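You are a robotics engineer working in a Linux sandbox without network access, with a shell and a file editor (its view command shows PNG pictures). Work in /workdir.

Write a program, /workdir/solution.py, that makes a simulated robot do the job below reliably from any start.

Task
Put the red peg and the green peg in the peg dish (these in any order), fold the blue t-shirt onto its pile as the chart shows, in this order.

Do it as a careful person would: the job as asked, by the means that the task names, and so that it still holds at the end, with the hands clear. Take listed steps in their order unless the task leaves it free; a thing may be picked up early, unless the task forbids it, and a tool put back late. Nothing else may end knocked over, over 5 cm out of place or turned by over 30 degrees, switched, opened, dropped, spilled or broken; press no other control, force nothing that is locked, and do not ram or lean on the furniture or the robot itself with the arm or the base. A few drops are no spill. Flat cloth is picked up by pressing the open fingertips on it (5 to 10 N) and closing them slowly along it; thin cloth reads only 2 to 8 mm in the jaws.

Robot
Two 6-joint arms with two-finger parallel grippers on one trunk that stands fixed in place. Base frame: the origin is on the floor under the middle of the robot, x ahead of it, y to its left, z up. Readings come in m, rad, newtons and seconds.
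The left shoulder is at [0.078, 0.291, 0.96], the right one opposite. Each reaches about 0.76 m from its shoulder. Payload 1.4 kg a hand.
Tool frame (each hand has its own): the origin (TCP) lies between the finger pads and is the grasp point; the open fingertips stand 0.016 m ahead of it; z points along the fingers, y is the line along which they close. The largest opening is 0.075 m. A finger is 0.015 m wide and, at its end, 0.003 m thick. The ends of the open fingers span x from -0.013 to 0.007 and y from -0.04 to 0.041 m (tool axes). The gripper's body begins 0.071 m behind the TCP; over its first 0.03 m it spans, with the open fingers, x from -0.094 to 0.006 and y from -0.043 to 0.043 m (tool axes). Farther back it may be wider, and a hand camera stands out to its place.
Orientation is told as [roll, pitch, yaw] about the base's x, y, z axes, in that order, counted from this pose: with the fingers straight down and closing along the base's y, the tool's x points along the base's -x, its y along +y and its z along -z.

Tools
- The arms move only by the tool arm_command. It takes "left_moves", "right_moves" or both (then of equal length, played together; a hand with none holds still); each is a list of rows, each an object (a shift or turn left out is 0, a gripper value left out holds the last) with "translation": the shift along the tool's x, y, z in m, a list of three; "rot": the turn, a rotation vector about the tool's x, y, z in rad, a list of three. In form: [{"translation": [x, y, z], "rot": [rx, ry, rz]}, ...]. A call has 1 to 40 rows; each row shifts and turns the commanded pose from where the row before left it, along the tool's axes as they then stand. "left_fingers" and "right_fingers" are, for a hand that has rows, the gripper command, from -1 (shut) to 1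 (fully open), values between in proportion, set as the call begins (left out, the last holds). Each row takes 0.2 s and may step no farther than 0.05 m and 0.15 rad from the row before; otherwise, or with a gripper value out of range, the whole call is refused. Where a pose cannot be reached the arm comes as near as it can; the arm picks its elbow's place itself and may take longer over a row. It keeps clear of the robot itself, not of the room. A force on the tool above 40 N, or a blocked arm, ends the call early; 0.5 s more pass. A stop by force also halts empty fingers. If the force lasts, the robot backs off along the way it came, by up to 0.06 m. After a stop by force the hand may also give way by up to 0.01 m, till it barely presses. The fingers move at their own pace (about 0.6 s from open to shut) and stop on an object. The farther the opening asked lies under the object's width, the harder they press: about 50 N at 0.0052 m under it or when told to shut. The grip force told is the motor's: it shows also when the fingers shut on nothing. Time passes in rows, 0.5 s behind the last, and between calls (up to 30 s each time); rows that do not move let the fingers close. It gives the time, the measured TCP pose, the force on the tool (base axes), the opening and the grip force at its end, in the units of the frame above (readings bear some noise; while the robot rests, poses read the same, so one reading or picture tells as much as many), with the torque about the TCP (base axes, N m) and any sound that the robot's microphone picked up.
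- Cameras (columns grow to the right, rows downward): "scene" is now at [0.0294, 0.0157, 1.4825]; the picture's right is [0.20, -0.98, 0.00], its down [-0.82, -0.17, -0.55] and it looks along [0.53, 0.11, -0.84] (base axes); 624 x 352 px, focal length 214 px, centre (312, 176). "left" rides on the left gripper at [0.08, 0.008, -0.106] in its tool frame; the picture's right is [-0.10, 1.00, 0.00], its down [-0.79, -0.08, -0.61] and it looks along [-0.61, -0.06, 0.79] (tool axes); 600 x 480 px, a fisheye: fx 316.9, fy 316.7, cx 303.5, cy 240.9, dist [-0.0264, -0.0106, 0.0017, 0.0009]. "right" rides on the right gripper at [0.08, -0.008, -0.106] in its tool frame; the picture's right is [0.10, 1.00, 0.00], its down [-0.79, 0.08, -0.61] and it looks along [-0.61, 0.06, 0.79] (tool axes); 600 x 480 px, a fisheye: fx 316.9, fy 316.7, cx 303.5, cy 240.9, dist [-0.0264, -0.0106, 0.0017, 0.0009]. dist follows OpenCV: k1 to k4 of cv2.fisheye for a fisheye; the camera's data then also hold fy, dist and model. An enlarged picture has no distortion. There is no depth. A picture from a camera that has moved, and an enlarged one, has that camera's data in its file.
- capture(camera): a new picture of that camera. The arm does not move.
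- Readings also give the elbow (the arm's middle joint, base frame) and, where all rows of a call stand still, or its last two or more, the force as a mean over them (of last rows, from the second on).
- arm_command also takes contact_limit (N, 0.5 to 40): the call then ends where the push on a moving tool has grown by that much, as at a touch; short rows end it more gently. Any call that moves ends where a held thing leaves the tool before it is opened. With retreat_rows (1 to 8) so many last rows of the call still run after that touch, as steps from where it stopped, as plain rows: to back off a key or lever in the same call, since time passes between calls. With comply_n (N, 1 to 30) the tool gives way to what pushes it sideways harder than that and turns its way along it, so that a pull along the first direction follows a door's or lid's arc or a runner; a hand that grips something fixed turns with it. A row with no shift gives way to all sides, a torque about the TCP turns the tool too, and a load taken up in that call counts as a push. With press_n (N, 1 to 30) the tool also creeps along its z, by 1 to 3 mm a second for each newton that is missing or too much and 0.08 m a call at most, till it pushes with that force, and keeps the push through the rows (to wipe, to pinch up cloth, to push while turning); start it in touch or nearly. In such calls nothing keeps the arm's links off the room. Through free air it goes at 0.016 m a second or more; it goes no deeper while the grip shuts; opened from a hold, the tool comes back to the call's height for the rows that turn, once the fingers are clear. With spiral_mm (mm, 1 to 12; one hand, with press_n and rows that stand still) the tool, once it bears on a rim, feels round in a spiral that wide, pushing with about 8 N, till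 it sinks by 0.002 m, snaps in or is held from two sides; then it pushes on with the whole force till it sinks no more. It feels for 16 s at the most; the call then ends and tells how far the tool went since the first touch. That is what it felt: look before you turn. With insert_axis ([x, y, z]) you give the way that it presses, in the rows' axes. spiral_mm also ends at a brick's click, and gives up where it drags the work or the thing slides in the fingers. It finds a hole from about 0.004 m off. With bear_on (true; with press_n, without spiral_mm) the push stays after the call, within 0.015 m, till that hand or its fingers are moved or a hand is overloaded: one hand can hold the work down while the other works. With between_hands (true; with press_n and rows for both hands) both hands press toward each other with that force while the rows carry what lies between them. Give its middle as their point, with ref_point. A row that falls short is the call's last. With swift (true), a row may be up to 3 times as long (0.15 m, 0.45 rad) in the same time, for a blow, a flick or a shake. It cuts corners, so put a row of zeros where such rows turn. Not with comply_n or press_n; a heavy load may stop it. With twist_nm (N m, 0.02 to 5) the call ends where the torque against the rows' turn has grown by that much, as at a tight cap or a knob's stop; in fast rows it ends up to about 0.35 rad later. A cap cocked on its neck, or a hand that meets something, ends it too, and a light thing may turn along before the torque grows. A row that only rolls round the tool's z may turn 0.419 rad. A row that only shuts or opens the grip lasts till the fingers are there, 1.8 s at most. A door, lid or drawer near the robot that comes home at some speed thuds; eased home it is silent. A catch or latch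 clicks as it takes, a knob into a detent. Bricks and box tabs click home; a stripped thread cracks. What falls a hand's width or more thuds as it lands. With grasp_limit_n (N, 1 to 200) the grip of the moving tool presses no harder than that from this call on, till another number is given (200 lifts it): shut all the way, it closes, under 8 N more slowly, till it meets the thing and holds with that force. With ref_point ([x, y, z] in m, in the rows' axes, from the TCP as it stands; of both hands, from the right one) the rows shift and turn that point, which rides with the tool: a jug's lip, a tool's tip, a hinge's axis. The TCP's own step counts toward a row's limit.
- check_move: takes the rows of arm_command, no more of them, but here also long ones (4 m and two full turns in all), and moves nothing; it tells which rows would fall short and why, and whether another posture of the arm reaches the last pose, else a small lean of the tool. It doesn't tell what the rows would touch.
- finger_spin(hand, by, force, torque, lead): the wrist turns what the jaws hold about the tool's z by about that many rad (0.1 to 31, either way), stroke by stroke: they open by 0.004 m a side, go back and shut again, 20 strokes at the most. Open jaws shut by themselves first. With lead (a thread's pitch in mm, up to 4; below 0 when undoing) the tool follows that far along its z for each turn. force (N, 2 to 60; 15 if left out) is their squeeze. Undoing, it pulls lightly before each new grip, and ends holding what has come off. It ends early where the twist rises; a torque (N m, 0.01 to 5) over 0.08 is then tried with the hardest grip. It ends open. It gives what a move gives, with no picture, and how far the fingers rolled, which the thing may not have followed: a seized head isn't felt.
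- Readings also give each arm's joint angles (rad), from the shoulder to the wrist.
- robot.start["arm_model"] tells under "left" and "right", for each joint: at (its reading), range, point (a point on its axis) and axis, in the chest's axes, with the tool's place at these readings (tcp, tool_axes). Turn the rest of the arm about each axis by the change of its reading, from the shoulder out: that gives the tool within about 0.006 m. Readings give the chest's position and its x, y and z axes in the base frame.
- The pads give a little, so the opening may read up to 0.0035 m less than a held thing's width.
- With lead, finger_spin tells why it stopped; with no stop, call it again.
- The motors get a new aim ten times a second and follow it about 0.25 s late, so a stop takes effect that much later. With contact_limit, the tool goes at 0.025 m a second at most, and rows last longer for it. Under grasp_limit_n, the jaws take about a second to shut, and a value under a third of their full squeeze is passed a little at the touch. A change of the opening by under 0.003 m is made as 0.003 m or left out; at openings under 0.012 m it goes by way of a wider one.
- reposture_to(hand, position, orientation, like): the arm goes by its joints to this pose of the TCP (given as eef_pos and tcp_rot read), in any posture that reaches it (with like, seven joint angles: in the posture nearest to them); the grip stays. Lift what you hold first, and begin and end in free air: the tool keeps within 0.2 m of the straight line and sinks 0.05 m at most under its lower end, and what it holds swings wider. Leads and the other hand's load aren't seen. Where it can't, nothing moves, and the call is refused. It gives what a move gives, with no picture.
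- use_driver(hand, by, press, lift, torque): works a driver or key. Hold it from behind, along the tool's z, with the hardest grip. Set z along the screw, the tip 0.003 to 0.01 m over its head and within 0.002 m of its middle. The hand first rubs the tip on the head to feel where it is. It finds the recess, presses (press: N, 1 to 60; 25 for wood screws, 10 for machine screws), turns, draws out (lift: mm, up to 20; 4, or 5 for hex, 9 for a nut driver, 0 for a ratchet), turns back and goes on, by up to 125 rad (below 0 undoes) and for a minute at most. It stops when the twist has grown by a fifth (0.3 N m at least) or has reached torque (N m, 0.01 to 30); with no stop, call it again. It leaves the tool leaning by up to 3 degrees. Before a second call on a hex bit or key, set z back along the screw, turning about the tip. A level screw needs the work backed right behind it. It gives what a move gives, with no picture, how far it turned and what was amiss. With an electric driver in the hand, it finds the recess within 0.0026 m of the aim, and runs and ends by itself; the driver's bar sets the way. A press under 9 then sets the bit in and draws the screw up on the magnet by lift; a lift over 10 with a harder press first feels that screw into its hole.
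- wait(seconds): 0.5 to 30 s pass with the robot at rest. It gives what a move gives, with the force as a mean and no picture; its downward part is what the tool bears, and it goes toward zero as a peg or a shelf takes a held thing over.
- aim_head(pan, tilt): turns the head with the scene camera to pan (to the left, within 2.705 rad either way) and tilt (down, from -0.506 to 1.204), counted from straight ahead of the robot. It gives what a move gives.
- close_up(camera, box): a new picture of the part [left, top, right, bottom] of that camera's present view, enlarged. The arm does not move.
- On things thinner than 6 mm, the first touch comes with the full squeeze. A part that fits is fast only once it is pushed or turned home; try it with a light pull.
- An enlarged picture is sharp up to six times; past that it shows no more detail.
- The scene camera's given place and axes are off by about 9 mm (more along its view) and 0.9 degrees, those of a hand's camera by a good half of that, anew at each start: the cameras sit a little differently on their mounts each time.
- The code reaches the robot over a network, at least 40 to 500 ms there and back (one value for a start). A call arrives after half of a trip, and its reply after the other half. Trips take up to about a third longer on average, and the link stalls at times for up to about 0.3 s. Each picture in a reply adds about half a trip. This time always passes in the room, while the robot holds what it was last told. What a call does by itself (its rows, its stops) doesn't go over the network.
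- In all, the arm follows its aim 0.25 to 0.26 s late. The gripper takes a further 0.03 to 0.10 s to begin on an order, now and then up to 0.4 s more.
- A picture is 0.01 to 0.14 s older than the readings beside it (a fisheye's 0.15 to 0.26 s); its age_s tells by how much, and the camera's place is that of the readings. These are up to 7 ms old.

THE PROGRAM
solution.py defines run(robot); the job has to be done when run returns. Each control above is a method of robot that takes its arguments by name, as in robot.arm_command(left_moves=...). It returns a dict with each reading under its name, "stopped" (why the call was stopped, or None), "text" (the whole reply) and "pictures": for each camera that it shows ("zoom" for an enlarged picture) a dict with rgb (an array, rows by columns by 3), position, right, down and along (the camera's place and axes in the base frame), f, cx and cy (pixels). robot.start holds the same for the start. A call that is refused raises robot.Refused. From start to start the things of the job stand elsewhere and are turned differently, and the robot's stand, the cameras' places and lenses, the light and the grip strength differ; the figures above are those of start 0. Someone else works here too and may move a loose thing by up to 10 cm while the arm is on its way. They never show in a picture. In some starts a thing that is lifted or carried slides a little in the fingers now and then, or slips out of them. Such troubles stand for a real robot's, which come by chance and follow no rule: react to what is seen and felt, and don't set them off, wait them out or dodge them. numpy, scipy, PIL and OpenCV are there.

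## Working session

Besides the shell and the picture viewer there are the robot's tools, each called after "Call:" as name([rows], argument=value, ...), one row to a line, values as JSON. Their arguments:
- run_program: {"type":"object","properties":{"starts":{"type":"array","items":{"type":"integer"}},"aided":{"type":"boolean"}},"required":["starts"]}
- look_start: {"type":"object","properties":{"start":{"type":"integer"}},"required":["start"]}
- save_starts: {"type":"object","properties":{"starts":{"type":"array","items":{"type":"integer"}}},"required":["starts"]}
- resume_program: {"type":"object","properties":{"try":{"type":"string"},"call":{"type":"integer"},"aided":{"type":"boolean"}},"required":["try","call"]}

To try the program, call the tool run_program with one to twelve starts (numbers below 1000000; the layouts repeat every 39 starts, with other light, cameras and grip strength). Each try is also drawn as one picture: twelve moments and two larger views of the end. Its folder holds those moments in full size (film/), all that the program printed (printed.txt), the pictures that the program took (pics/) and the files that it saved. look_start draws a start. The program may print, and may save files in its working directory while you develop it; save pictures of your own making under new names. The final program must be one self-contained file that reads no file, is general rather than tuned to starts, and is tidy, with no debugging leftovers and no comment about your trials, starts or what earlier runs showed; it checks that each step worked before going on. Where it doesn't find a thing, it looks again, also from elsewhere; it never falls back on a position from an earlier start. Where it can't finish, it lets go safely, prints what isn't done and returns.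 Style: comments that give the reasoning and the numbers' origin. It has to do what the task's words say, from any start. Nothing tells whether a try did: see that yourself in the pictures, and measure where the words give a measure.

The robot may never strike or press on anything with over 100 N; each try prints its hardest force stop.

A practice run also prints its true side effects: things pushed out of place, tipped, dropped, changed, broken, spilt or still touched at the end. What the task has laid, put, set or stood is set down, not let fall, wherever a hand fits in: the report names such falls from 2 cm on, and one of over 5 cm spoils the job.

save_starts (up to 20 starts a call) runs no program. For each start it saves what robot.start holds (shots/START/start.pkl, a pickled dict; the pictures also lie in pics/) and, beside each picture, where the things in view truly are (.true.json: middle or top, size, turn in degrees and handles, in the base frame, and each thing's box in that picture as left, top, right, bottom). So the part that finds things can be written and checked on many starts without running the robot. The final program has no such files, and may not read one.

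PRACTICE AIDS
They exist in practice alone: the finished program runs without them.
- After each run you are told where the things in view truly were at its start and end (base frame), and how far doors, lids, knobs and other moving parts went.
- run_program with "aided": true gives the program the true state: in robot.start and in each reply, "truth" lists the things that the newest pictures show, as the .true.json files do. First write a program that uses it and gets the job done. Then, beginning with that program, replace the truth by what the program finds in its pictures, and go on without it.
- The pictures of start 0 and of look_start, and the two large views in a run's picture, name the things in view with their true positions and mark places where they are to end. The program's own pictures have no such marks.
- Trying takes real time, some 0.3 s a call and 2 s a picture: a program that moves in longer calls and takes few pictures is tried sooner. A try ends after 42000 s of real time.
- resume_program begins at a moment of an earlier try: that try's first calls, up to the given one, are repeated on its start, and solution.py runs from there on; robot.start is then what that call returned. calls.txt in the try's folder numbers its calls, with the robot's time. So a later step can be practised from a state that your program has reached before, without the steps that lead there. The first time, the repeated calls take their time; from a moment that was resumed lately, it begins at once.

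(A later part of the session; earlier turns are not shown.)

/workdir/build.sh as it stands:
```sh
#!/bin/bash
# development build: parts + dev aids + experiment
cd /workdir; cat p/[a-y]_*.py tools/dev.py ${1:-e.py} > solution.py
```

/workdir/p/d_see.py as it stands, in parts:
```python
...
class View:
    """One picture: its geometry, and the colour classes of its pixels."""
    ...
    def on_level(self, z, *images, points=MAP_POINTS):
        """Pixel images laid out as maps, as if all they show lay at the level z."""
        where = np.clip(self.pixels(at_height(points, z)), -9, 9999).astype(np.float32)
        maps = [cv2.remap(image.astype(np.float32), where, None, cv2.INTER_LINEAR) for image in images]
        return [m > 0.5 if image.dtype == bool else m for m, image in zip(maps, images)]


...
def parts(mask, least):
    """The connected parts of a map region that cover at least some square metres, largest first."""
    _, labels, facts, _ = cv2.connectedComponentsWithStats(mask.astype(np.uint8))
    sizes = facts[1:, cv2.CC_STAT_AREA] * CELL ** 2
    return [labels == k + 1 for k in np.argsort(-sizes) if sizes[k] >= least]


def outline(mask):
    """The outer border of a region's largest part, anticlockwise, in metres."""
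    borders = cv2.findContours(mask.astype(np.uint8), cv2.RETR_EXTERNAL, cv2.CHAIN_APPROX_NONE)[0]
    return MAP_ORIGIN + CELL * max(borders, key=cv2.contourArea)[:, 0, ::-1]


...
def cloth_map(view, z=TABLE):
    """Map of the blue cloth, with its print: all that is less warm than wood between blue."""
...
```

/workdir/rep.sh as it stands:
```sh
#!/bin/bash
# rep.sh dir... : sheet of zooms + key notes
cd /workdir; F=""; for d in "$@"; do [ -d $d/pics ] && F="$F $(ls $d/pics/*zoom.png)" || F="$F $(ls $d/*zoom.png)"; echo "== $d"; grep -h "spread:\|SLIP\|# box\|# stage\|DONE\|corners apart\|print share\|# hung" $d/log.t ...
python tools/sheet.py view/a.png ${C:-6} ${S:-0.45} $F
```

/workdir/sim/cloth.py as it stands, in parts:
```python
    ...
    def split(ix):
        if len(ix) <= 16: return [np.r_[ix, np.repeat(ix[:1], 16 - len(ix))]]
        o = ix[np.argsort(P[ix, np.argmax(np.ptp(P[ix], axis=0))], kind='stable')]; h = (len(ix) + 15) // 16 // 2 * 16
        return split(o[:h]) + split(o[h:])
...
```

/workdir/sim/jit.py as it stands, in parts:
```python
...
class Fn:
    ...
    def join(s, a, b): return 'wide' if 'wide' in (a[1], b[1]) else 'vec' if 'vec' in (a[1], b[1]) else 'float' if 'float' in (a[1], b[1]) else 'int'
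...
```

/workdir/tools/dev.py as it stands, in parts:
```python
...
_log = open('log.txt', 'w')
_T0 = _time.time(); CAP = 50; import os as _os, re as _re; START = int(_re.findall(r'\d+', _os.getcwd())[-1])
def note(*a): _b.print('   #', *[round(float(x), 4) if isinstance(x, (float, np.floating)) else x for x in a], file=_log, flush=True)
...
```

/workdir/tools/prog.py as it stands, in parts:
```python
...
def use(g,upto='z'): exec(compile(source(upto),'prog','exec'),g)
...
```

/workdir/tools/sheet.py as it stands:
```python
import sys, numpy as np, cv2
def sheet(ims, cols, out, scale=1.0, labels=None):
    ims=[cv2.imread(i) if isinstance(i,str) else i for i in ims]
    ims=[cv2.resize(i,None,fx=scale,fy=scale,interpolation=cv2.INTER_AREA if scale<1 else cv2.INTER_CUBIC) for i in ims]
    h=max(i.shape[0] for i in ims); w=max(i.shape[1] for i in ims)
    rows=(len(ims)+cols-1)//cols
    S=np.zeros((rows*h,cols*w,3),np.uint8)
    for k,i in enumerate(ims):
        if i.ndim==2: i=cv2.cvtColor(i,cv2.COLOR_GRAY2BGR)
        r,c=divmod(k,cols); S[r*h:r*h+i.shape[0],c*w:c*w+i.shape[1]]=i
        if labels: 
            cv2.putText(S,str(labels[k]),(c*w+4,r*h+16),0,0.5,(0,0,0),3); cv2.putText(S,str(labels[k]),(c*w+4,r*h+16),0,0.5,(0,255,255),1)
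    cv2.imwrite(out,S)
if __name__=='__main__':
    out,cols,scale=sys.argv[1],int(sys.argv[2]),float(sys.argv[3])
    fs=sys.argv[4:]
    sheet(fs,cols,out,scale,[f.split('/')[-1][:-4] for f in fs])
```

View /workdir/view/a.png

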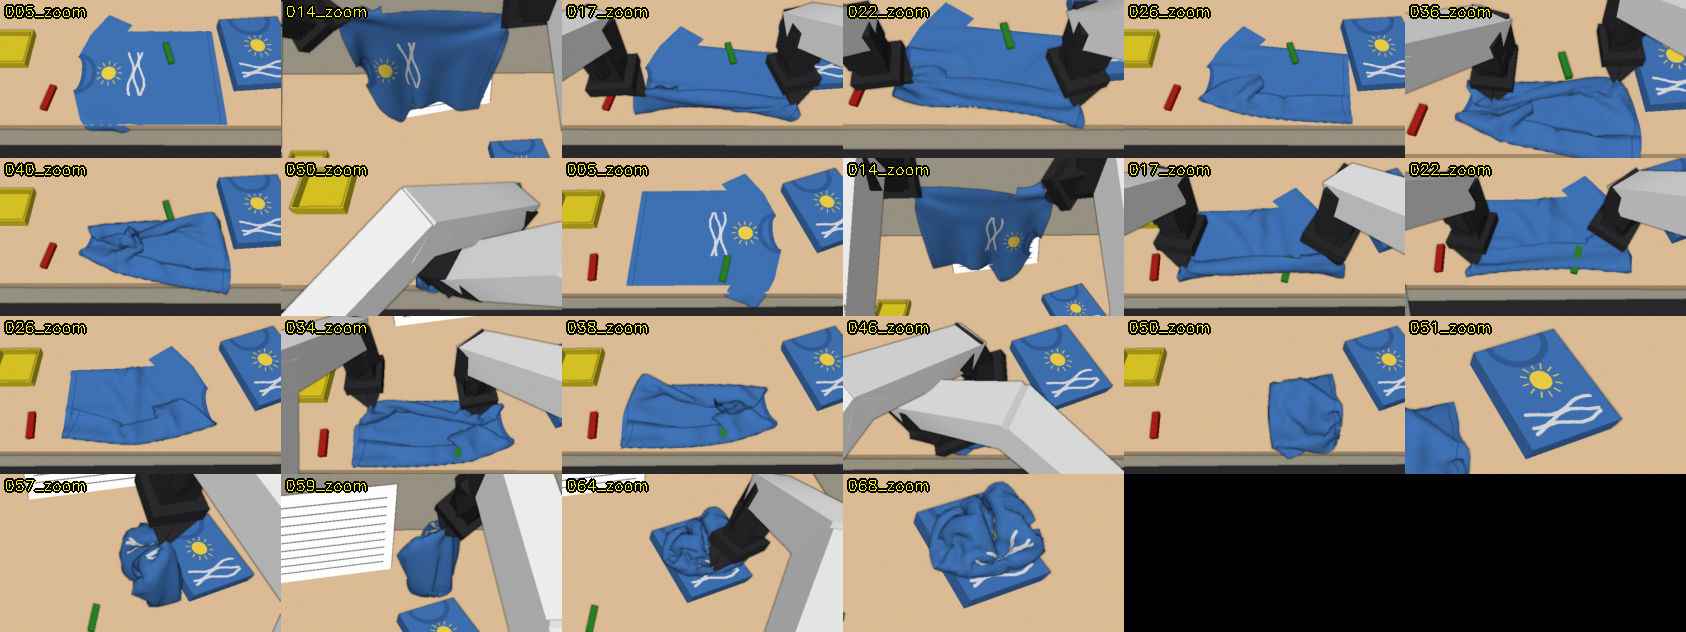

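```bash
cd /workdir && for n in 2 5; do grep -v "lag mm\|TRUE\|mount" /tmp/emu/$n/log.txt | awk '/# box/{f=1} f' | head -34 | cut -c1-150; echo; done
```

```text
   # box 0.1843 0.4256 taper 17.357 [0.247 0.43 ]
   # transit fault 0.0003
 40 t=45.5 cpu 0.1 real 0 arm_command left_moves=12 left_fingers=0.07 right_moves=12 right_fingers=0.07 swift=True
      l p=[ 0.237 -0.214  0.815] F=[-1.0, -1.5, 0.0] w=0.04
      r p=[ 0.39  -0.214  0.82 ] F=[2.1, -0.3, 1.6] w=0.04
 41 t=None cpu 0.0 real 0 capture camera=left
   # shift [-0.01   0.042] misfit 0.0447
   # pinch 0 [ 0.264 -0.228] closing 4.277 tilt 0.3
 42 t=None cpu 0.1 real 0 capture camera=right
   # shift [-0.036  0.028] misfit 0.3298
   # pinch 1 [ 0.388 -0.237] closing 176.0919 tilt 0.075
   # press fault 0.0056
 43 t=48.6 cpu 0.1 real 0 arm_command left_moves=9 right_moves=9
      l p=[ 0.244 -0.177  0.753] F=[2.9, -0.5, 4.6] w=0.04
      r p=[ 0.361 -0.211  0.761] F=[-2.3, 1.3, 8.1] w=0.04
 44 t=49.5 cpu 0.0 real 1 arm_command left_moves=1 left_fingers=-1.0 right_moves=1 right_fingers=-1.0
      l p=[ 0.244 -0.177  0.753] F=[-2.9, 0.3, 6.5] w=0.006
      r p=[ 0.361 -0.211  0.761] F=[-2.6, 1.0, 6.5] w=0.0024
   # lead fault 0.0631
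 45 t=55.8 cpu 0.1 real 7 arm_command left_moves=28 right_moves=28
      l p=[0.255 0.129 0.768] F=[9.4, 1.0, 7.2] w=0.006
      r p=[0.385 0.16  0.881] F=[-6.5, 0.1, -8.6] w=0.0024
   # press fault 0.076
 46 t=58.3 cpu 0.0 real 3 arm_command left_moves=9 right_moves=9
      l p=[0.246 0.141 0.761] F=[6.0, 2.0, 8.6] w=0.006
      r p=[0.385 0.165 0.802] F=[-6.3, -2.7, -2.5] w=0.0024
 47 t=59.6 cpu 0.0 real 2 arm_command right_moves=3
      r p=[0.378 0.156 0.782] F=[-1.5, -0.1, 0.1] w=0.0024
 48 t=60.9 cpu 0.0 real 2 arm_command right_moves=3
      r p=[0.371 0.147 0.763] F=[0.6, 0.8, -0.0] w=0.0024
 49 t=None cpu 0.0 real 0 close_up camera=scene box=[151, 156, 371, 280]
 50 t=62.1 cpu 0.0 real 1 arm_command left_moves=1 left_fingers=0.07 right_moves=1 right_fingers=0.07
      l p=[0.246 0.141 0.761] F=[-2.2, -1.2, 9.2] w=0.04
      r p=[0.371 0.147 0.762] F=[-3.5, -2.5, -2.5] w=0.04

   # box 0.1813 0.4264 taper 5.3629 [0.225 0.434]
   # transit fault 0.0001
 38 t=44.5 cpu 0.1 real 0 arm_command left_moves=13 left_fingers=0.07 right_moves=13 right_fingers=0.07 swift=True
      l p=[0.382 0.24  0.816] F=[0.0, -2.4, -2.3] w=0.04
      r p=[0.265 0.238 0.817] F=[-0.1, -1.9, -0.9] w=0.04
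 39 t=None cpu 0.0 real 0 capture camera=left
   # shift [0.    0.002] misfit 0.0192
   # pinch 0 [0.374 0.243] closing 2.6779 tilt 0.0
 40 t=None cpu 0.1 real 0 capture camera=right
   # shift [0.004 0.02 ] misfit 0.0453
   # pinch 1 [0.253 0.237] closing 178.5854 tilt 0.45
   # press fault 0.0004
 41 t=47.4 cpu 0.1 real 0 arm_command left_moves=8 right_moves=8
      l p=[0.37  0.243 0.753] F=[1.4, 1.4, 6.2] w=0.04
      r p=[0.257 0.247 0.757] F=[-0.8, 0.5, 8.2] w=0.04
 42 t=48.3 cpu 0.0 real 1 arm_command left_moves=1 left_fingers=-1.0 right_moves=1 right_fingers=-1.0
      l p=[0.37  0.243 0.753] F=[0.9, -2.2, 6.0] w=0.0024
      r p=[0.257 0.247 0.757] F=[0.0, 0.4, 8.8] w=0.0056
   # lead fault 0.001
 43 t=51.8 cpu 0.1 real 4 arm_command left_moves=14 right_moves=14
      l p=[ 0.385 -0.094  0.827] F=[-1.2, -2.5, -4.0] w=0.0024
      r p=[ 0.271 -0.08   0.828] F=[-0.7, 1.4, -1.0] w=0.0056
   # lead fault 0.001
 44 t=52.9 cpu 0.0 real 1 arm_command left_moves=2 right_moves=2
      l p=[ 0.386 -0.116  0.776] F=[1.8, 0.8, 0.9] w=0.0024
      r p=[ 0.272 -0.102  0.776] F=[-0.1, 1.9, -2.7] w=0.0056
 45 t=None cpu 0.0 real 0 close_up camera=scene box=[235, 142, 455, 266]
 46 t=54.1 cpu 0.0 real 1 arm_command left_moves=1 left_fingers=-0.2 right_moves=1 right_fingers=-0.2
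      l p=[ 0.386 -0.116  0.776] F=[-1.9, 0.1, -2.1] w=0.03
      r p=[ 0.272 -0.102  0.776] F=[-2.3, 1.0, -0.0] w=0.03
   # lead fault 0.0012
 47 t=55.6 cpu 0.0 real 1 arm_command left_moves=4 right_moves=4
      l p=[ 0.389 -0.166  0.813] F=[-1.3, 1.9, 0.5] w=0.03
      r p=[ 0.275 -0.153  0.814] F=[-0.0, -2.8, -0.5] w=0.03
```

```bash
cd /workdir && sed -i 's/^CAP = 50//' tools/dev.py && sed -i 's/CAP = 50/CAP = 55/' tools/dev.py && ./build.sh
```

```text
(no output)
```

Call:
run_program(starts=[2,5,13,15,19,20], aided=true)

```text
start 2: the program ran to its end; ended at 171 s after 110 calls; force stops 0; side effects: gw tee is still touched; picture: runs/012_start2/film.png
truly, at the start (base frame, m): peg middle [0.312, 0.27, 0.748], turned -15.0 degrees; peg dish top [0.48, 0.43, 0.744], turned -90.0 degrees; peg middle [0.446, -0.081, 0.748], turned 12.0 degrees; blue t-shirt middle [0.461, 0.1, 0.766], its own corners (two of the hem, then the upper outer ends) [[0.479, 0.093, 0.741], [0.446, 0.151, 0.741], [0.424, 0.187, 0.745], [0.526, 0.025, 0.741]], the middle of its top edge [0.463, 0.215, 0.741], 24% lying open; folded blue t-shirt middle [0.463, -0.336, 0.771], turned -86.0 degrees; folded blue t-shirt middle [0.476, -0.341, 0.75], turned -88.0 degrees; peg dish middle [0.48, 0.43, 0.755], turned -90.0 degrees
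truly, at the end (base frame, m): peg middle [0.479, 0.455, 0.752], turned 1.0 degrees; peg dish top [0.48, 0.43, 0.744], turned -90.0 degrees; peg middle [0.479, 0.407, 0.752], turned -176.0 degrees; blue t-shirt middle [0.345, 0.03, 0.754], its own corners (two of the hem, then the upper outer ends) [[0.333, -0.186, 0.748], [0.44, -0.101, 0.753], [0.452, 0.147, 0.749], [0.407, 0.064, 0.741]], the middle of its top edge [0.329, 0.203, 0.76], 45% lying open; folded blue t-shirt middle [0.463, -0.336, 0.771], turned -85.0 degrees; folded blue t-shirt middle [0.476, -0.341, 0.75], turned -88.0 degrees; peg dish middle [0.48, 0.43, 0.755], turned -90.0 degrees

start 5: the program ran to its end; ended at 158 s after 124 calls; force stops 0; side effects: none; picture: runs/012_start5/film.png
truly, at the start (base frame, m): peg middle [0.301, 0.33, 0.748], turned -173.0 degrees; peg dish top [0.48, 0.43, 0.744], turned -90.0 degrees; peg middle [0.287, -0.029, 0.748], turned -13.0 degrees; blue t-shirt middle [0.441, 0.107, 0.766], its own corners (two of the hem, then the upper outer ends) [[0.457, 0.097, 0.741], [0.435, 0.16, 0.741], [0.421, 0.2, 0.745], [0.491, 0.022, 0.741]], the middle of its top edge [0.463, 0.22, 0.741], 24% lying open; peg dish middle [0.48, 0.43, 0.755], turned -90.0 degrees; folded blue t-shirt middle [0.473, -0.338, 0.771], turned -71.0 degrees; folded blue t-shirt middle [0.486, -0.339, 0.75], turned -73.0 degrees
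truly, at the end (base frame, m): peg middle [0.479, 0.414, 0.752], turned 180.0 degrees; peg dish top [0.48, 0.431, 0.744], turned -90.0 degrees; peg middle [0.463, 0.458, 0.752], turned 2.0 degrees; blue t-shirt middle [0.394, 0.014, 0.752], its own corners (two of the hem, then the upper outer ends) [[0.283, -0.025, 0.749], [0.276, -0.005, 0.745], [0.54, -0.017, 0.761], [0.487, -0.029, 0.741]], the middle of its top edge [0.549, 0.027, 0.756], 51% lying open; peg dish middle [0.48, 0.431, 0.755], turned -90.0 degrees; folded blue t-shirt middle [0.473, -0.338, 0.771], turned -71.0 degrees

start 13: the program ran to its end; ended at 166 s after 118 calls; force stops 0; side effects: gw tee is still touched; picture: runs/012_start13/film.png
truly, at the start (base frame, m): peg middle [0.466, 0.294, 0.748], turned -33.0 degrees; peg dish top [0.367, 0.487, 0.744], turned 115.0 degrees; peg middle [0.325, -0.423, 0.748], turned 147.0 degrees; blue t-shirt middle [0.489, 0.043, 0.766], its own corners (two of the hem, then the upper outer ends) [[0.507, 0.043, 0.741], [0.455, 0.084, 0.741], [0.422, 0.11, 0.745], [0.577, -0.002, 0.741]], the middle of its top edge [0.446, 0.15, 0.741], 24% lying open; folded blue t-shirt middle [0.434, -0.189, 0.771], turned -89.0 degrees; folded blue t-shirt middle [0.444, -0.197, 0.75], turned -92.0 degrees; peg dish middle [0.367, 0.487, 0.755], turned 115.0 degrees
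truly, at the end (base frame, m): peg middle [0.359, 0.507, 0.752], turned 22.0 degrees; peg dish top [0.367, 0.487, 0.744], turned 115.0 degrees; peg middle [0.376, 0.467, 0.752], turned -153.0 degrees; blue t-shirt middle [0.578, 0.153, 0.988], its own corners (two of the hem, then the upper outer ends) [[0.565, 0.397, 1.06], [0.595, 0.198, 0.882], [0.56, -0.074, 1.064], [0.607, 0.222, 0.801]], the middle of its top edge [0.58, 0.011, 0.95], 22% lying open; folding chart middle [0.821, -0.005, 0.873], turned -72.0 degrees; folded blue t-shirt middle [0.433, -0.19, 0.771], turned -88.0 degrees; folded blue t-shirt middle [0.444, -0.197, 0.75], turned -92.0 degrees; peg dish middle [0.367, 0.487, 0.755], turned 115.0 degrees

start 15: the program ran to its end; ended at 201 s after 138 calls; force stops 1, the hardest at 40 N; side effects: gw tee is still touched; picture: runs/012_start15/film.png
truly, at the start (base frame, m): peg middle [0.38, 0.216, 0.748], turned 78.0 degrees; peg dish top [0.48, 0.33, 0.744], turned -90.0 degrees; peg middle [0.373, -0.228, 0.748], turned -67.0 degrees; blue t-shirt middle [0.389, -0.046, 0.766], its own corners (two of the hem, then the upper outer ends) [[0.408, -0.049, 0.741], [0.364, 0.002, 0.741], [0.336, 0.033, 0.745], [0.467, -0.106, 0.741]], the middle of its top edge [0.368, 0.068, 0.741], 24% lying open; peg dish middle [0.48, 0.33, 0.755], turned -90.0 degrees; folded blue t-shirt middle [0.461, -0.394, 0.771], turned -88.0 degrees
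truly, at the end (base frame, m): peg middle [0.477, 0.353, 0.752], turned 177.0 degrees; peg dish top [0.479, 0.327, 0.744], turned -90.0 degrees; peg middle [0.479, 0.307, 0.752], turned 176.0 degrees; blue t-shirt middle [0.586, 0.002, 0.96], its own corners (two of the hem, then the upper outer ends) [[0.622, 0.039, 0.869], [0.585, 0.244, 1.052], [0.595, 0.116, 0.758], [0.576, -0.252, 1.065]], the middle of its top edge [0.581, -0.126, 0.856], 17% lying open; peg dish middle [0.479, 0.327, 0.755], turned -90.0 degrees; folding chart middle [0.812, -0.129, 0.873], turned -100.0 degrees; folded blue t-shirt middle [0.461, -0.394, 0.771], turned -88.0 degrees; folded blue t-shirt middle [0.472, -0.401, 0.75], turned -91.0 degrees

start 19: the program ran to its end; ended at 179 s after 121 calls; force stops 0; side effects: gw tee is still touched; picture: runs/012_start19/film.png
truly, at the start (base frame, m): peg middle [0.386, 0.204, 0.748], turned 125.0 degrees; peg dish top [0.48, 0.33, 0.744], turned -90.0 degrees; peg middle [0.357, -0.207, 0.748], turned -14.0 degrees; blue t-shirt middle [0.456, 0.001, 0.766], its own corners (two of the hem, then the upper outer ends) [[0.471, -0.011, 0.741], [0.458, 0.055, 0.741], [0.45, 0.096, 0.745], [0.494, -0.09, 0.741]], the middle of its top edge [0.495, 0.11, 0.741], 24% lying open; folded blue t-shirt middle [0.475, -0.41, 0.771], turned -120.0 degrees; folded blue t-shirt middle [0.479, -0.418, 0.75], turned -122.0 degrees; peg dish middle [0.48, 0.33, 0.755], turned -90.0 degrees
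truly, at the end (base frame, m): peg middle [0.481, 0.352, 0.752], turned -178.0 degrees; peg dish top [0.48, 0.33, 0.744], turned -90.0 degrees; peg middle [0.471, 0.309, 0.752], turned 3.0 degrees; blue t-shirt middle [0.356, -0.022, 0.745], its own corners (two of the hem, then the upper outer ends) [[0.486, 0.155, 0.74], [0.278, 0.212, 0.75], [0.322, -0.13, 0.745], [0.534, -0.149, 0.74]], the middle of its top edge [0.314, -0.214, 0.742], 73% lying open; peg dish middle [0.48, 0.33, 0.755], turned -90.0 degrees; folded blue t-shirt middle [0.475, -0.41, 0.771], turned -120.0 degrees; folded blue t-shirt middle [0.479, -0.418, 0.75], turned -122.0 degrees; folding chart middle [0.828, -0.042, 0.873], turned -106.0 degrees

start 20: the program ran to its end; ended at 168 s after 109 calls; force stops 0; side effects: gw tee is still touched; picture: runs/012_start20/film.png
truly, at the start (base frame, m): peg middle [0.34, 0.169, 0.748], turned 128.0 degrees; peg dish top [0.357, 0.332, 0.744], turned 127.0 degrees; peg middle [0.367, -0.409, 0.748], turned -99.0 degrees; blue t-shirt middle [0.457, -0.08, 0.766], its own corners (two of the hem, then the upper outer ends) [[0.473, -0.091, 0.741], [0.453, -0.027, 0.741], [0.44, 0.013, 0.745], [0.505, -0.167, 0.741]], the middle of its top edge [0.483, 0.032, 0.741], 24% lying open; peg dish middle [0.357, 0.332, 0.755], turned 127.0 degrees
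truly, at the end (base frame, m): peg middle [0.335, 0.316, 0.752], turned 132.0 degrees; peg dish top [0.353, 0.329, 0.744], turned 127.0 degrees; peg middle [0.363, 0.348, 0.752], turned -49.0 degrees; blue t-shirt middle [0.635, 0.012, 0.962], its own corners (two of the hem, then the upper outer ends) [[0.632, -0.124, 1.181], [0.662, 0.133, 1.15], [0.647, 0.164, 0.828], [0.613, -0.139, 0.825]], the middle of its top edge [0.653, -0.005, 0.762], 17% lying open; folding chart middle [0.829, -0.029, 0.873], turned -107.0 degrees
```

```bash
cd /workdir; ./rep.sh runs/012_start2 runs/012_start5 runs/012_start13 >/dev/null; W=900 C=7 S=0.42 ./rep.sh runs/012_start2 runs/012_start5 runs/012_start13; for d in runs/012*; do grep -h "PEGS DONE" -B4 $d/log.txt | grep -o "t=[0-9.]*" | tail -1;  tail -4 $d/log.txt | head -3 | cut -c1-100; done
```

```text
== runs/012_start2
PEGS DONE|stage [0.38  0.015] -0.0 cost 0.0247|hung 0.41|hung 0.58|hung 0.27|SLIP the cloth is out of reach|hung 0.37|hung 0.555|hung 0.29|

== runs/012_start5
PEGS DONE|stage [0.38  0.015] -0.0 cost 0.0247|hung 0.375|hung 0.51|hung 0.2|corners apart 0.0244 area 0.0755|SLIP the cloth is not in the fingers|corners apart 0.0244 area 0.076|SLIP the cloth is not in the fingers|corners apart 0.0251 area 0.0766|SLIP the cloth is not in the fingers|corners apart 0.0251 area 0.0766|SLIP the cloth is not in the fingers|

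== runs/012_start13
PEGS DONE|stage [0.36  0.165] -0.0 cost 0.0996|hung 0.34|SLIP the cloth is out of reach|hung 0.455|hung 0.48|hung 0.25|SLIP the cloth is out of reach|hung 0.35|hung 0.465|

t=
    if _time.time() - _T0 > CAP * 60: raise TimeoutError('dev cap')
                                      ^^^^^^^^^^^^^^^^^^^^^^^^^^^^^
TimeoutError: dev cap
t=
    if _time.time() - _T0 > CAP * 60: raise TimeoutError('dev cap')
                                      ^^^^^^^^^^^^^^^^^^^^^^^^^^^^^
TimeoutError: dev cap
t=
    if _time.time() - _T0 > CAP * 60: raise TimeoutError('dev cap')
                                      ^^^^^^^^^^^^^^^^^^^^^^^^^^^^^
TimeoutError: dev cap
t=
    if _time.time() - _T0 > CAP * 60: raise TimeoutError('dev cap')
                                      ^^^^^^^^^^^^^^^^^^^^^^^^^^^^^
TimeoutError: dev cap
t=
    if _time.time() - _T0 > CAP * 60: raise TimeoutError('dev cap')
                                      ^^^^^^^^^^^^^^^^^^^^^^^^^^^^^
TimeoutError: dev cap
t=
  File "solution.py", line 1214, in fold_shirt
    raise Trouble('the shirt is not folded')
<run_path>.Trouble: the shirt is not folded
```

View /workdir/view/a.png

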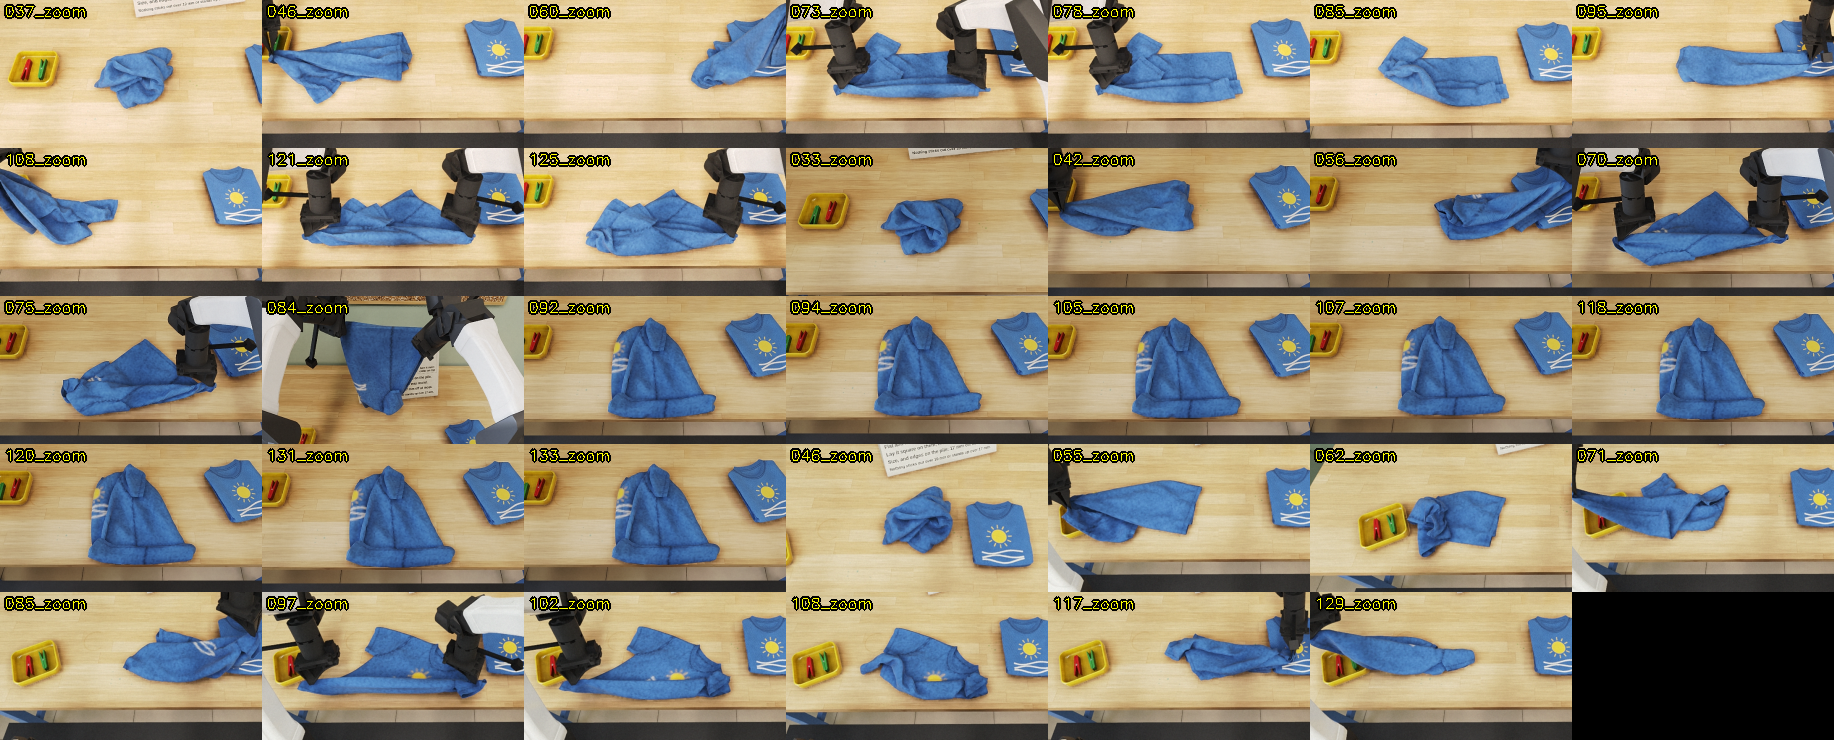

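```bash
cd /workdir && W=900 C=7 S=0.42 ./rep.sh runs/012_start15 runs/012_start19 runs/012_start20
```

```text
== runs/012_start15
PEGS DONE|stage [0.38 0.  ] -0.0 cost 0.0243|hung 0.53|hung 0.205|SLIP the cloth is not in the fingers|hung 0.455|hung 0.39|hung 0.43|

== runs/012_start19
PEGS DONE|stage [0.38 0.  ] -0.0 cost 0.0243|hung 0.49|hung 0.2|corners apart 0.0978 area 0.0584|hung 0.465|hung 0.225|corners apart 0.3163 area 0.1127|

== runs/012_start20
PEGS DONE|stage [0.38 0.  ] -0.0 cost 0.0243|hung 0.49|hung 0.215|corners apart 0.1296 area 0.0724|hung 0.51|hung 0.29|
```

View /workdir/view/a.png

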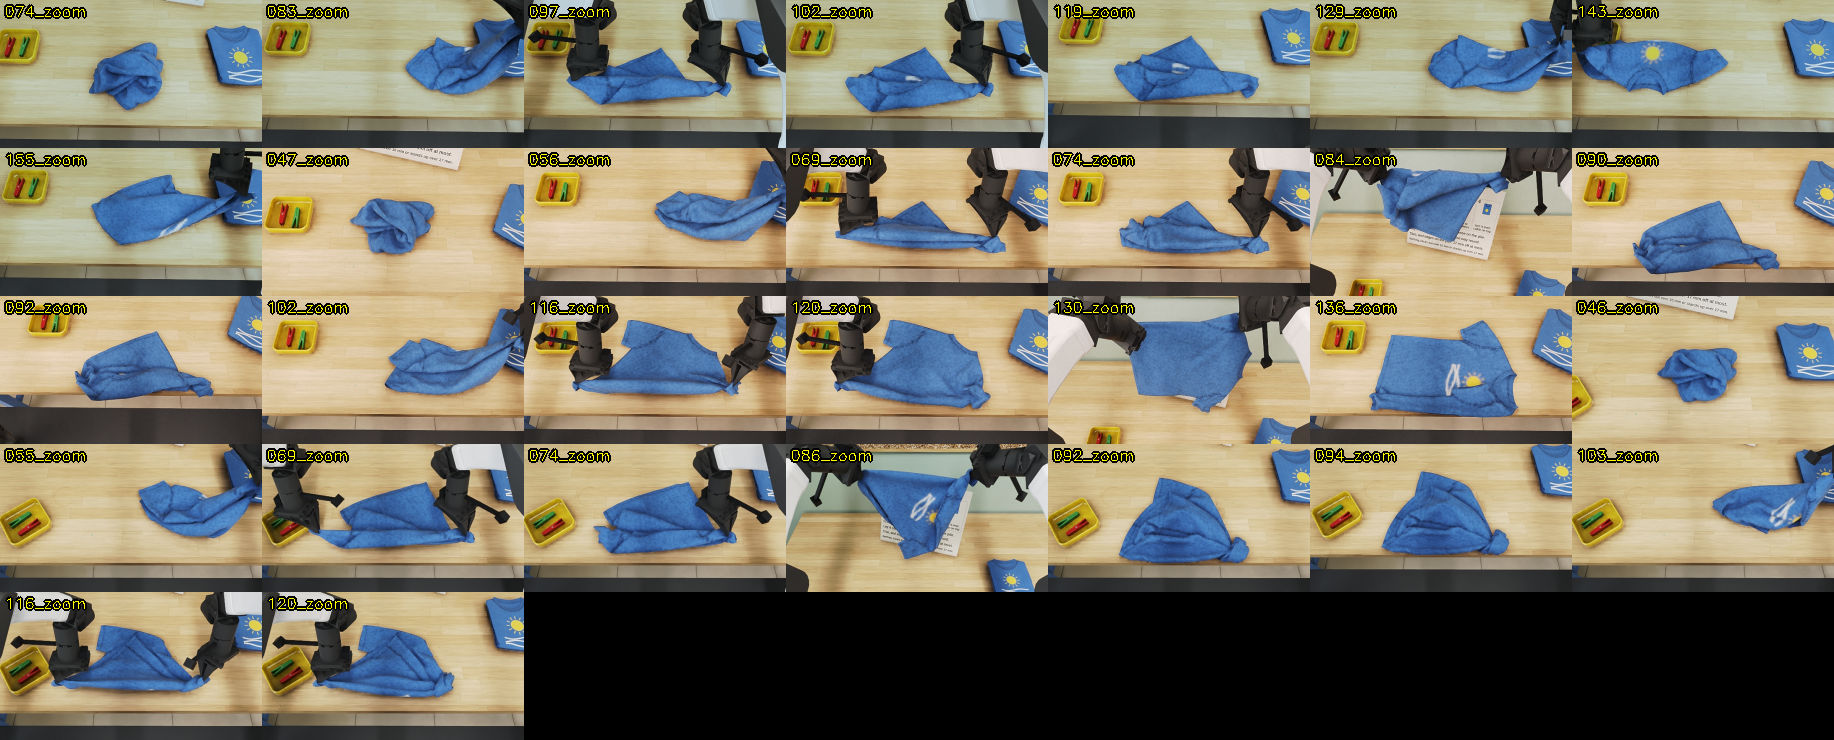

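```bash
cd /workdir && cat > tools/held.py <<'E'
import re,sys,numpy as np
for d in sys.argv[1:]:
    print('==',d); n=0
    for l in open(d+'/log.txt'):
        m=re.match(r'\s*(\d+) t=([\d.]+)',l)
        if m: n=m.group(1)+'@'+m.group(2)
        if '# TRUE' in l and 'own_corners' in l:
            t=eval(l[l.index('{'):l.index('}')+1]); tips=np.array(re.findall(r'-?\d+\.?\d*',l[l.index('tips'):]),float).reshape(2,3)
            if not t['own_corners']: continue
            P=np.array(t['own_corners']+[t['neck']]); names=['H0','H1','S2','S3','N']
            out=[]
            for h in (0,1):
                D=np.linalg.norm(P-tips[h],axis=1)
                if abs(tips[h][1])>0.44 and tips[h][2]>1.0 and tips[h][0]<0.22: out.append('LR'[h]+':park'); continue
                out.append('LR'[h]+':'+','.join(f'{names[k]}={D[k]*100:.0f}' for k in np.argsort(D)[:3]))
            print(n,l.split()[2],*out,'open',t['lies_open'])
        elif re.search('# (pinch|hung|SLIP|spread |shift)',l): print('     ',l.strip()[2:70])
E
python tools/held.py runs/012_start19 runs/012_start20 runs/012_start5| grep -v shift; python tools/sheet.py view/a.png 2 1.3 runs/012_start19/pics/136_zoom.png runs/012_start19/pics/130_zoom.png runs/012_start19/pics/056_zoom.png runs/012_start19/pics/069_zoom.png
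```

```text
== runs/012_start19
37@56.2 seen L:park R:park open 0.24
      pinch 1 [ 0.526 -0.104] closing 112.8212 tilt 0.15
      hung 0.49
47@68.7 seen L:park R:S3=3,N=21,H0=22 open 0.29
      pinch 0 [ 0.42  -0.024] closing -0.0 tilt 0.0
      spread 0.3648 gain 0.0385 of 0.04
      spread 0.4033 gain 0.0302 of 0.04
      spread 0.4335 gain 0.0136 of 0.04
      hung 0.2
58@84.2 seen L:H1=2,S2=2,N=23 R:S3=3,N=22,H0=25 open 0.28
62@89.5 seen L:park R:S3=3,N=21,H0=25 open 0.3
      pinch 0 [0.376 0.088] closing 12.8571 tilt 0.0
      spread 0.3024 gain 0.0362 of 0.04
      spread 0.3386 gain 0.022 of 0.04
70@100.2 hung L:N=12,S2=14,H1=20 R:S3=3,N=23,H0=29 open 0.15
75@108.6 seen L:park R:park open 0.41
75@108.6 seen L:park R:park open 0.41
      pinch 1 [ 0.266 -0.19 ] closing 40.466 tilt 0.075
      hung 0.465
86@122.2 seen L:park R:S3=2,H0=21,N=21 open 0.35
      pinch 0 [0.338 0.002] closing -0.0 tilt 0.0
      spread 0.3743 gain 0.0366 of 0.04
      spread 0.4109 gain 0.0293 of 0.04
      spread 0.4402 gain 0.0168 of 0.04
      hung 0.225
98@142.2 seen L:H1=2,H0=25,S2=30 R:S3=3,N=19,H0=26 open 0.58
102@146.8 seen L:H1=2,H0=25,S2=30 R:park open 0.62
      pinch 1 [ 0.53  -0.012] closing 141.4286 tilt 0.3
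      spread 0.3144 gain 0.033 of 0.04
      spread 0.3474 gain 0.0109 of 0.0326
110@158.3 hung L:H1=3,H0=29,S2=34 R:S2=5,N=14,H1=37 open 0.14
115@167.3 seen L:park R:park open 0.74
      pinch 0 [0.492 0.146] closing 90.0 tilt 0.0
      pinch 1 [ 0.532 -0.158] closing 167.1429 tilt 0.0
== runs/012_start20
37@54.9 seen L:park R:park open 0.24
      pinch 1 [ 0.532 -0.166] closing 120.3967 tilt 0.075
      hung 0.49
47@68.4 seen L:park R:S3=2,H0=22,N=23 open 0.31
      pinch 0 [ 0.458 -0.044] closing 160.3557 tilt 0.075
      spread 0.3541 gain 0.0392 of 0.04
      spread 0.3933 gain 0.035 of 0.04
      spread 0.4283 gain 0.0175 of 0.04
      hung 0.215
58@87.2 seen L:S2=2,H1=13,N=20 R:S3=2,N=23,H0=24 open 0.48
62@91.9 seen L:park R:S3=2,N=23,H0=24 open 0.48
      pinch 0 [0.456 0.018] closing -0.0 tilt 0.0
      spread 0.2823 gain 0.0399 of 0.04
      spread 0.3222 gain 0.0312 of 0.04
      spread 0.3534 gain 0.01 of 0.0266
71@108.8 hung L:H0=12,H1=14,N=31 R:S3=1,N=21,H0=28 open 0.19
76@117.0 seen L:park R:park open 0.5
76@117.0 seen L:park R:park open 0.5
      pinch 1 [ 0.268 -0.18 ] closing 29.1112 tilt 0.0
      hung 0.51
86@127.9 seen L:park R:S3=3,N=20,H0=26 open 0.23
      pinch 0 [ 0.42  -0.052] closing -9.8221 tilt 0.075
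      spread 0.3504 gain 0.0388 of 0.04
      spread 0.3892 gain 0.0307 of 0.04
      spread 0.4199 gain 0.0196 of 0.04
      hung 0.29
97@147.2 seen L:H1=3,H0=25,S2=27 R:S3=3,N=17,H0=28 open 0.46
101@151.8 seen L:H1=3,H0=25,S2=27 R:park open 0.46
      pinch 1 [ 0.494 -0.012] closing -167.1429 tilt 0.075
      spread 0.3018 gain 0.0321 of 0.04
      spread 0.3339 gain 0.0146 of 0.04
== runs/012_start5
26@35.9 seen L:park R:park open 0.24
      pinch 0 [0.428 0.234] closing 96.4928 tilt 0.0
      hung 0.375
36@50.8 seen L:N=1,S2=14,S3=20 R:park open 0.37
      pinch 1 [ 0.386 -0.004] closing 170.1779 tilt 0.0
      hung 0.51
47@68.8 seen L:park R:H0=13,H1=16,S2=35 open 0.3
      pinch 0 [0.43  0.018] closing 9.8221 tilt 0.0
      spread 0.3822 gain 0.035 of 0.04
      spread 0.4172 gain 0.0316 of 0.04
      spread 0.4488 gain 0.021 of 0.04
      hung 0.2
58@86.3 seen L:N=6,S3=15,S2=18 R:H0=11,H1=13,S3=31 open 0.43
62@90.9 seen L:park R:H0=11,H1=13,S3=30 open 0.44
      pinch 0 [ 0.456 -0.012] closing 25.7143 tilt 0.15
      spread 0.2388 gain 0.0392 of 0.04
      spread 0.278 gain 0.0203 of 0.04
70@105.7 hung L:H1=14,H0=15,N=36 R:H0=14,H1=16,S3=35 open 0.19
76@114.7 seen L:park R:park open 0.51
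76@114.7 seen L:park R:park open 0.51
      pinch 1 [ 0.254 -0.132] closing 31.1744 tilt 0.075
      SLIP the cloth is not in the fingers
88@125.6 seen L:park R:park open 0.51
88@125.6 seen L:park R:park open 0.51
      pinch 1 [ 0.258 -0.136] closing 32.7888 tilt 0.0
      SLIP the cloth is not in the fingers
100@136.4 seen L:park R:park open 0.51
100@136.4 seen L:park R:park open 0.51
      pinch 1 [ 0.256 -0.136] closing 45.4178 tilt 0.075
      SLIP the cloth is not in the fingers
112@147.1 seen L:park R:park open 0.51
112@147.1 seen L:park R:park open 0.51
      pinch 1 [ 0.258 -0.138] closing 46.1753 tilt 0.075
      SLIP the cloth is not in the fingers
```

View /workdir/view/a.png

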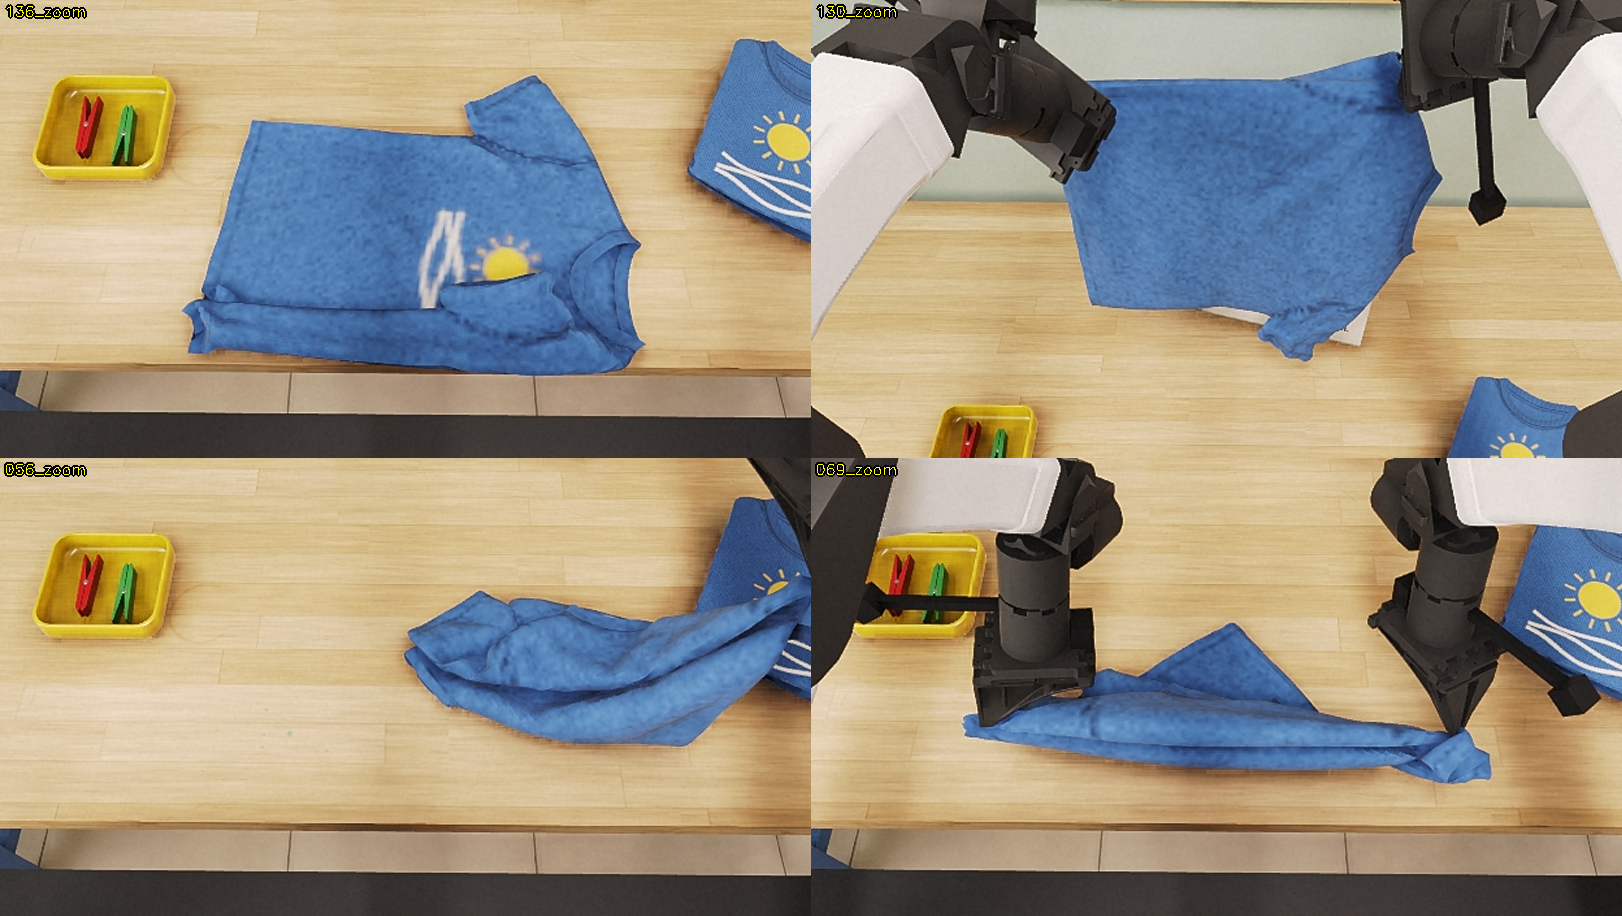

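```bash
cd /workdir && cat tools/load.py tools/prog.py; cat > /tmp/m.py <<'E'
import sys; sys.path.insert(0,'/workdir/tools')
import prog, json, cv2, numpy as np
G={}; prog.use(G,'d'); globals().update(G)
def load(f):
    j=json.load(open(f[:-4]+'.json')); j['rgb']=cv2.imread(f)[...,::-1].copy(); return View(j)
v=load('/workdir/runs/012_start19/pics/136_zoom.png')
P=np.stack(np.meshgrid(np.arange(0.6,0.2,-0.0005),np.arange(0.26,-0.3,-0.0005),indexing='ij'),-1)
im=np.stack(v.on_level(0.742,*[v.rgb[...,k] for k in range(3)],points=P),-1).astype(np.uint8)
cv2.imwrite('/workdir/view/a.png',im[...,::-1])
c=parts(cloth_map(v,0.742),0.01)[0]; o=outline(c); print(cv2.approxPolyDP(o.astype(np.float32)[:,None],0.004,True)[:,0].round(3).tolist())
E
python /tmp/m.py; grep "TRUE seen" runs/012_start19/log.txt | tail -1
```

```text
import json, glob, numpy as np, cv2, sys
sys.path.insert(0,'/workdir/src')
def load(f):
    c=json.load(open(f[:-4]+'.json'))
    for k in ('position','right','down','along','dist'):
        if k in c: c[k]=np.array(c[k])
    c['rgb']=cv2.imread(f)[...,::-1].copy()
    return c
import glob,sys,json,numpy as np,cv2
sys.path.insert(0,'/workdir/tools')
from load import load
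from sheet import sheet
np.set_printoptions(precision=3,suppress=True,linewidth=200)
def source(upto='z'): return ''.join(open(f).read() for f in sorted(glob.glob('/workdir/p/[a-z]_*.py')) if f.split('/')[-1][0]<=upto)
def use(g,upto='z'): exec(compile(source(upto),'prog','exec'),g)
def things(n): return sum((json.load(open(f'/workdir/shots/{n%39}/pics/000_{c}.true.json'))['things'] for c in ('scene','left','right')),[])
def clear():
    out={}
    for d in sorted(glob.glob('/workdir/runs/005*')+glob.glob('/workdir/runs/009*')):
        out[int(d.split('start')[1])]=sorted(glob.glob(d+'/pics/*_scene.png'))[1]
    return out
def show(m): 
    m=m if m.ndim==3 else np.repeat(m[...,None].astype(np.uint8)*255,3,2)
    return np.ascontiguousarray(m[::-1,::-1,::-1])
[[0.25600001215934753, -0.2240000069141388], [0.2720000147819519, -0.2160000056028366], [0.31200000643730164, -0.2160000056028366], [0.36000001430511475, -0.23600000143051147], [0.38600000739097595, -0.22200000286102295], [0.5120000243186951, -0.1860000044107437], [0.5720000267028809, -0.14800000190734863], [0.5320000052452087, -0.07000000029802322], [0.49000000953674316, -0.07199999690055847], [0.49000000953674316, 0.0], [0.5040000081062317, 0.09200000017881393], [0.5059999823570251, 0.17399999499320984], [0.3179999887943268, 0.20200000703334808], [0.3019999861717224, 0.1979999989271164], [0.2919999957084656, 0.2160000056028366], [0.27399998903274536, 0.20399999618530273], [0.25, 0.20399999618530273], [0.25600001215934753, 0.17599999904632568], [0.23199999332427979, -0.05000000074505806], [0.23000000417232513, -0.17399999499320984], [0.23399999737739563, -0.20200000703334808]]
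   # TRUE seen {'own_corners': [[0.491, 0.173, 0.742], [0.277, 0.215, 0.749], [0.31, -0.132, 0.745], [0.551, -0.153, 0.744]], 'neck': [0.301, -0.215, 0.742], 'lies_open': 0.74, 'top_z': 0.769} tips [0.163 0.474 1.025] [ 0.162 -0.473  1.022]
```

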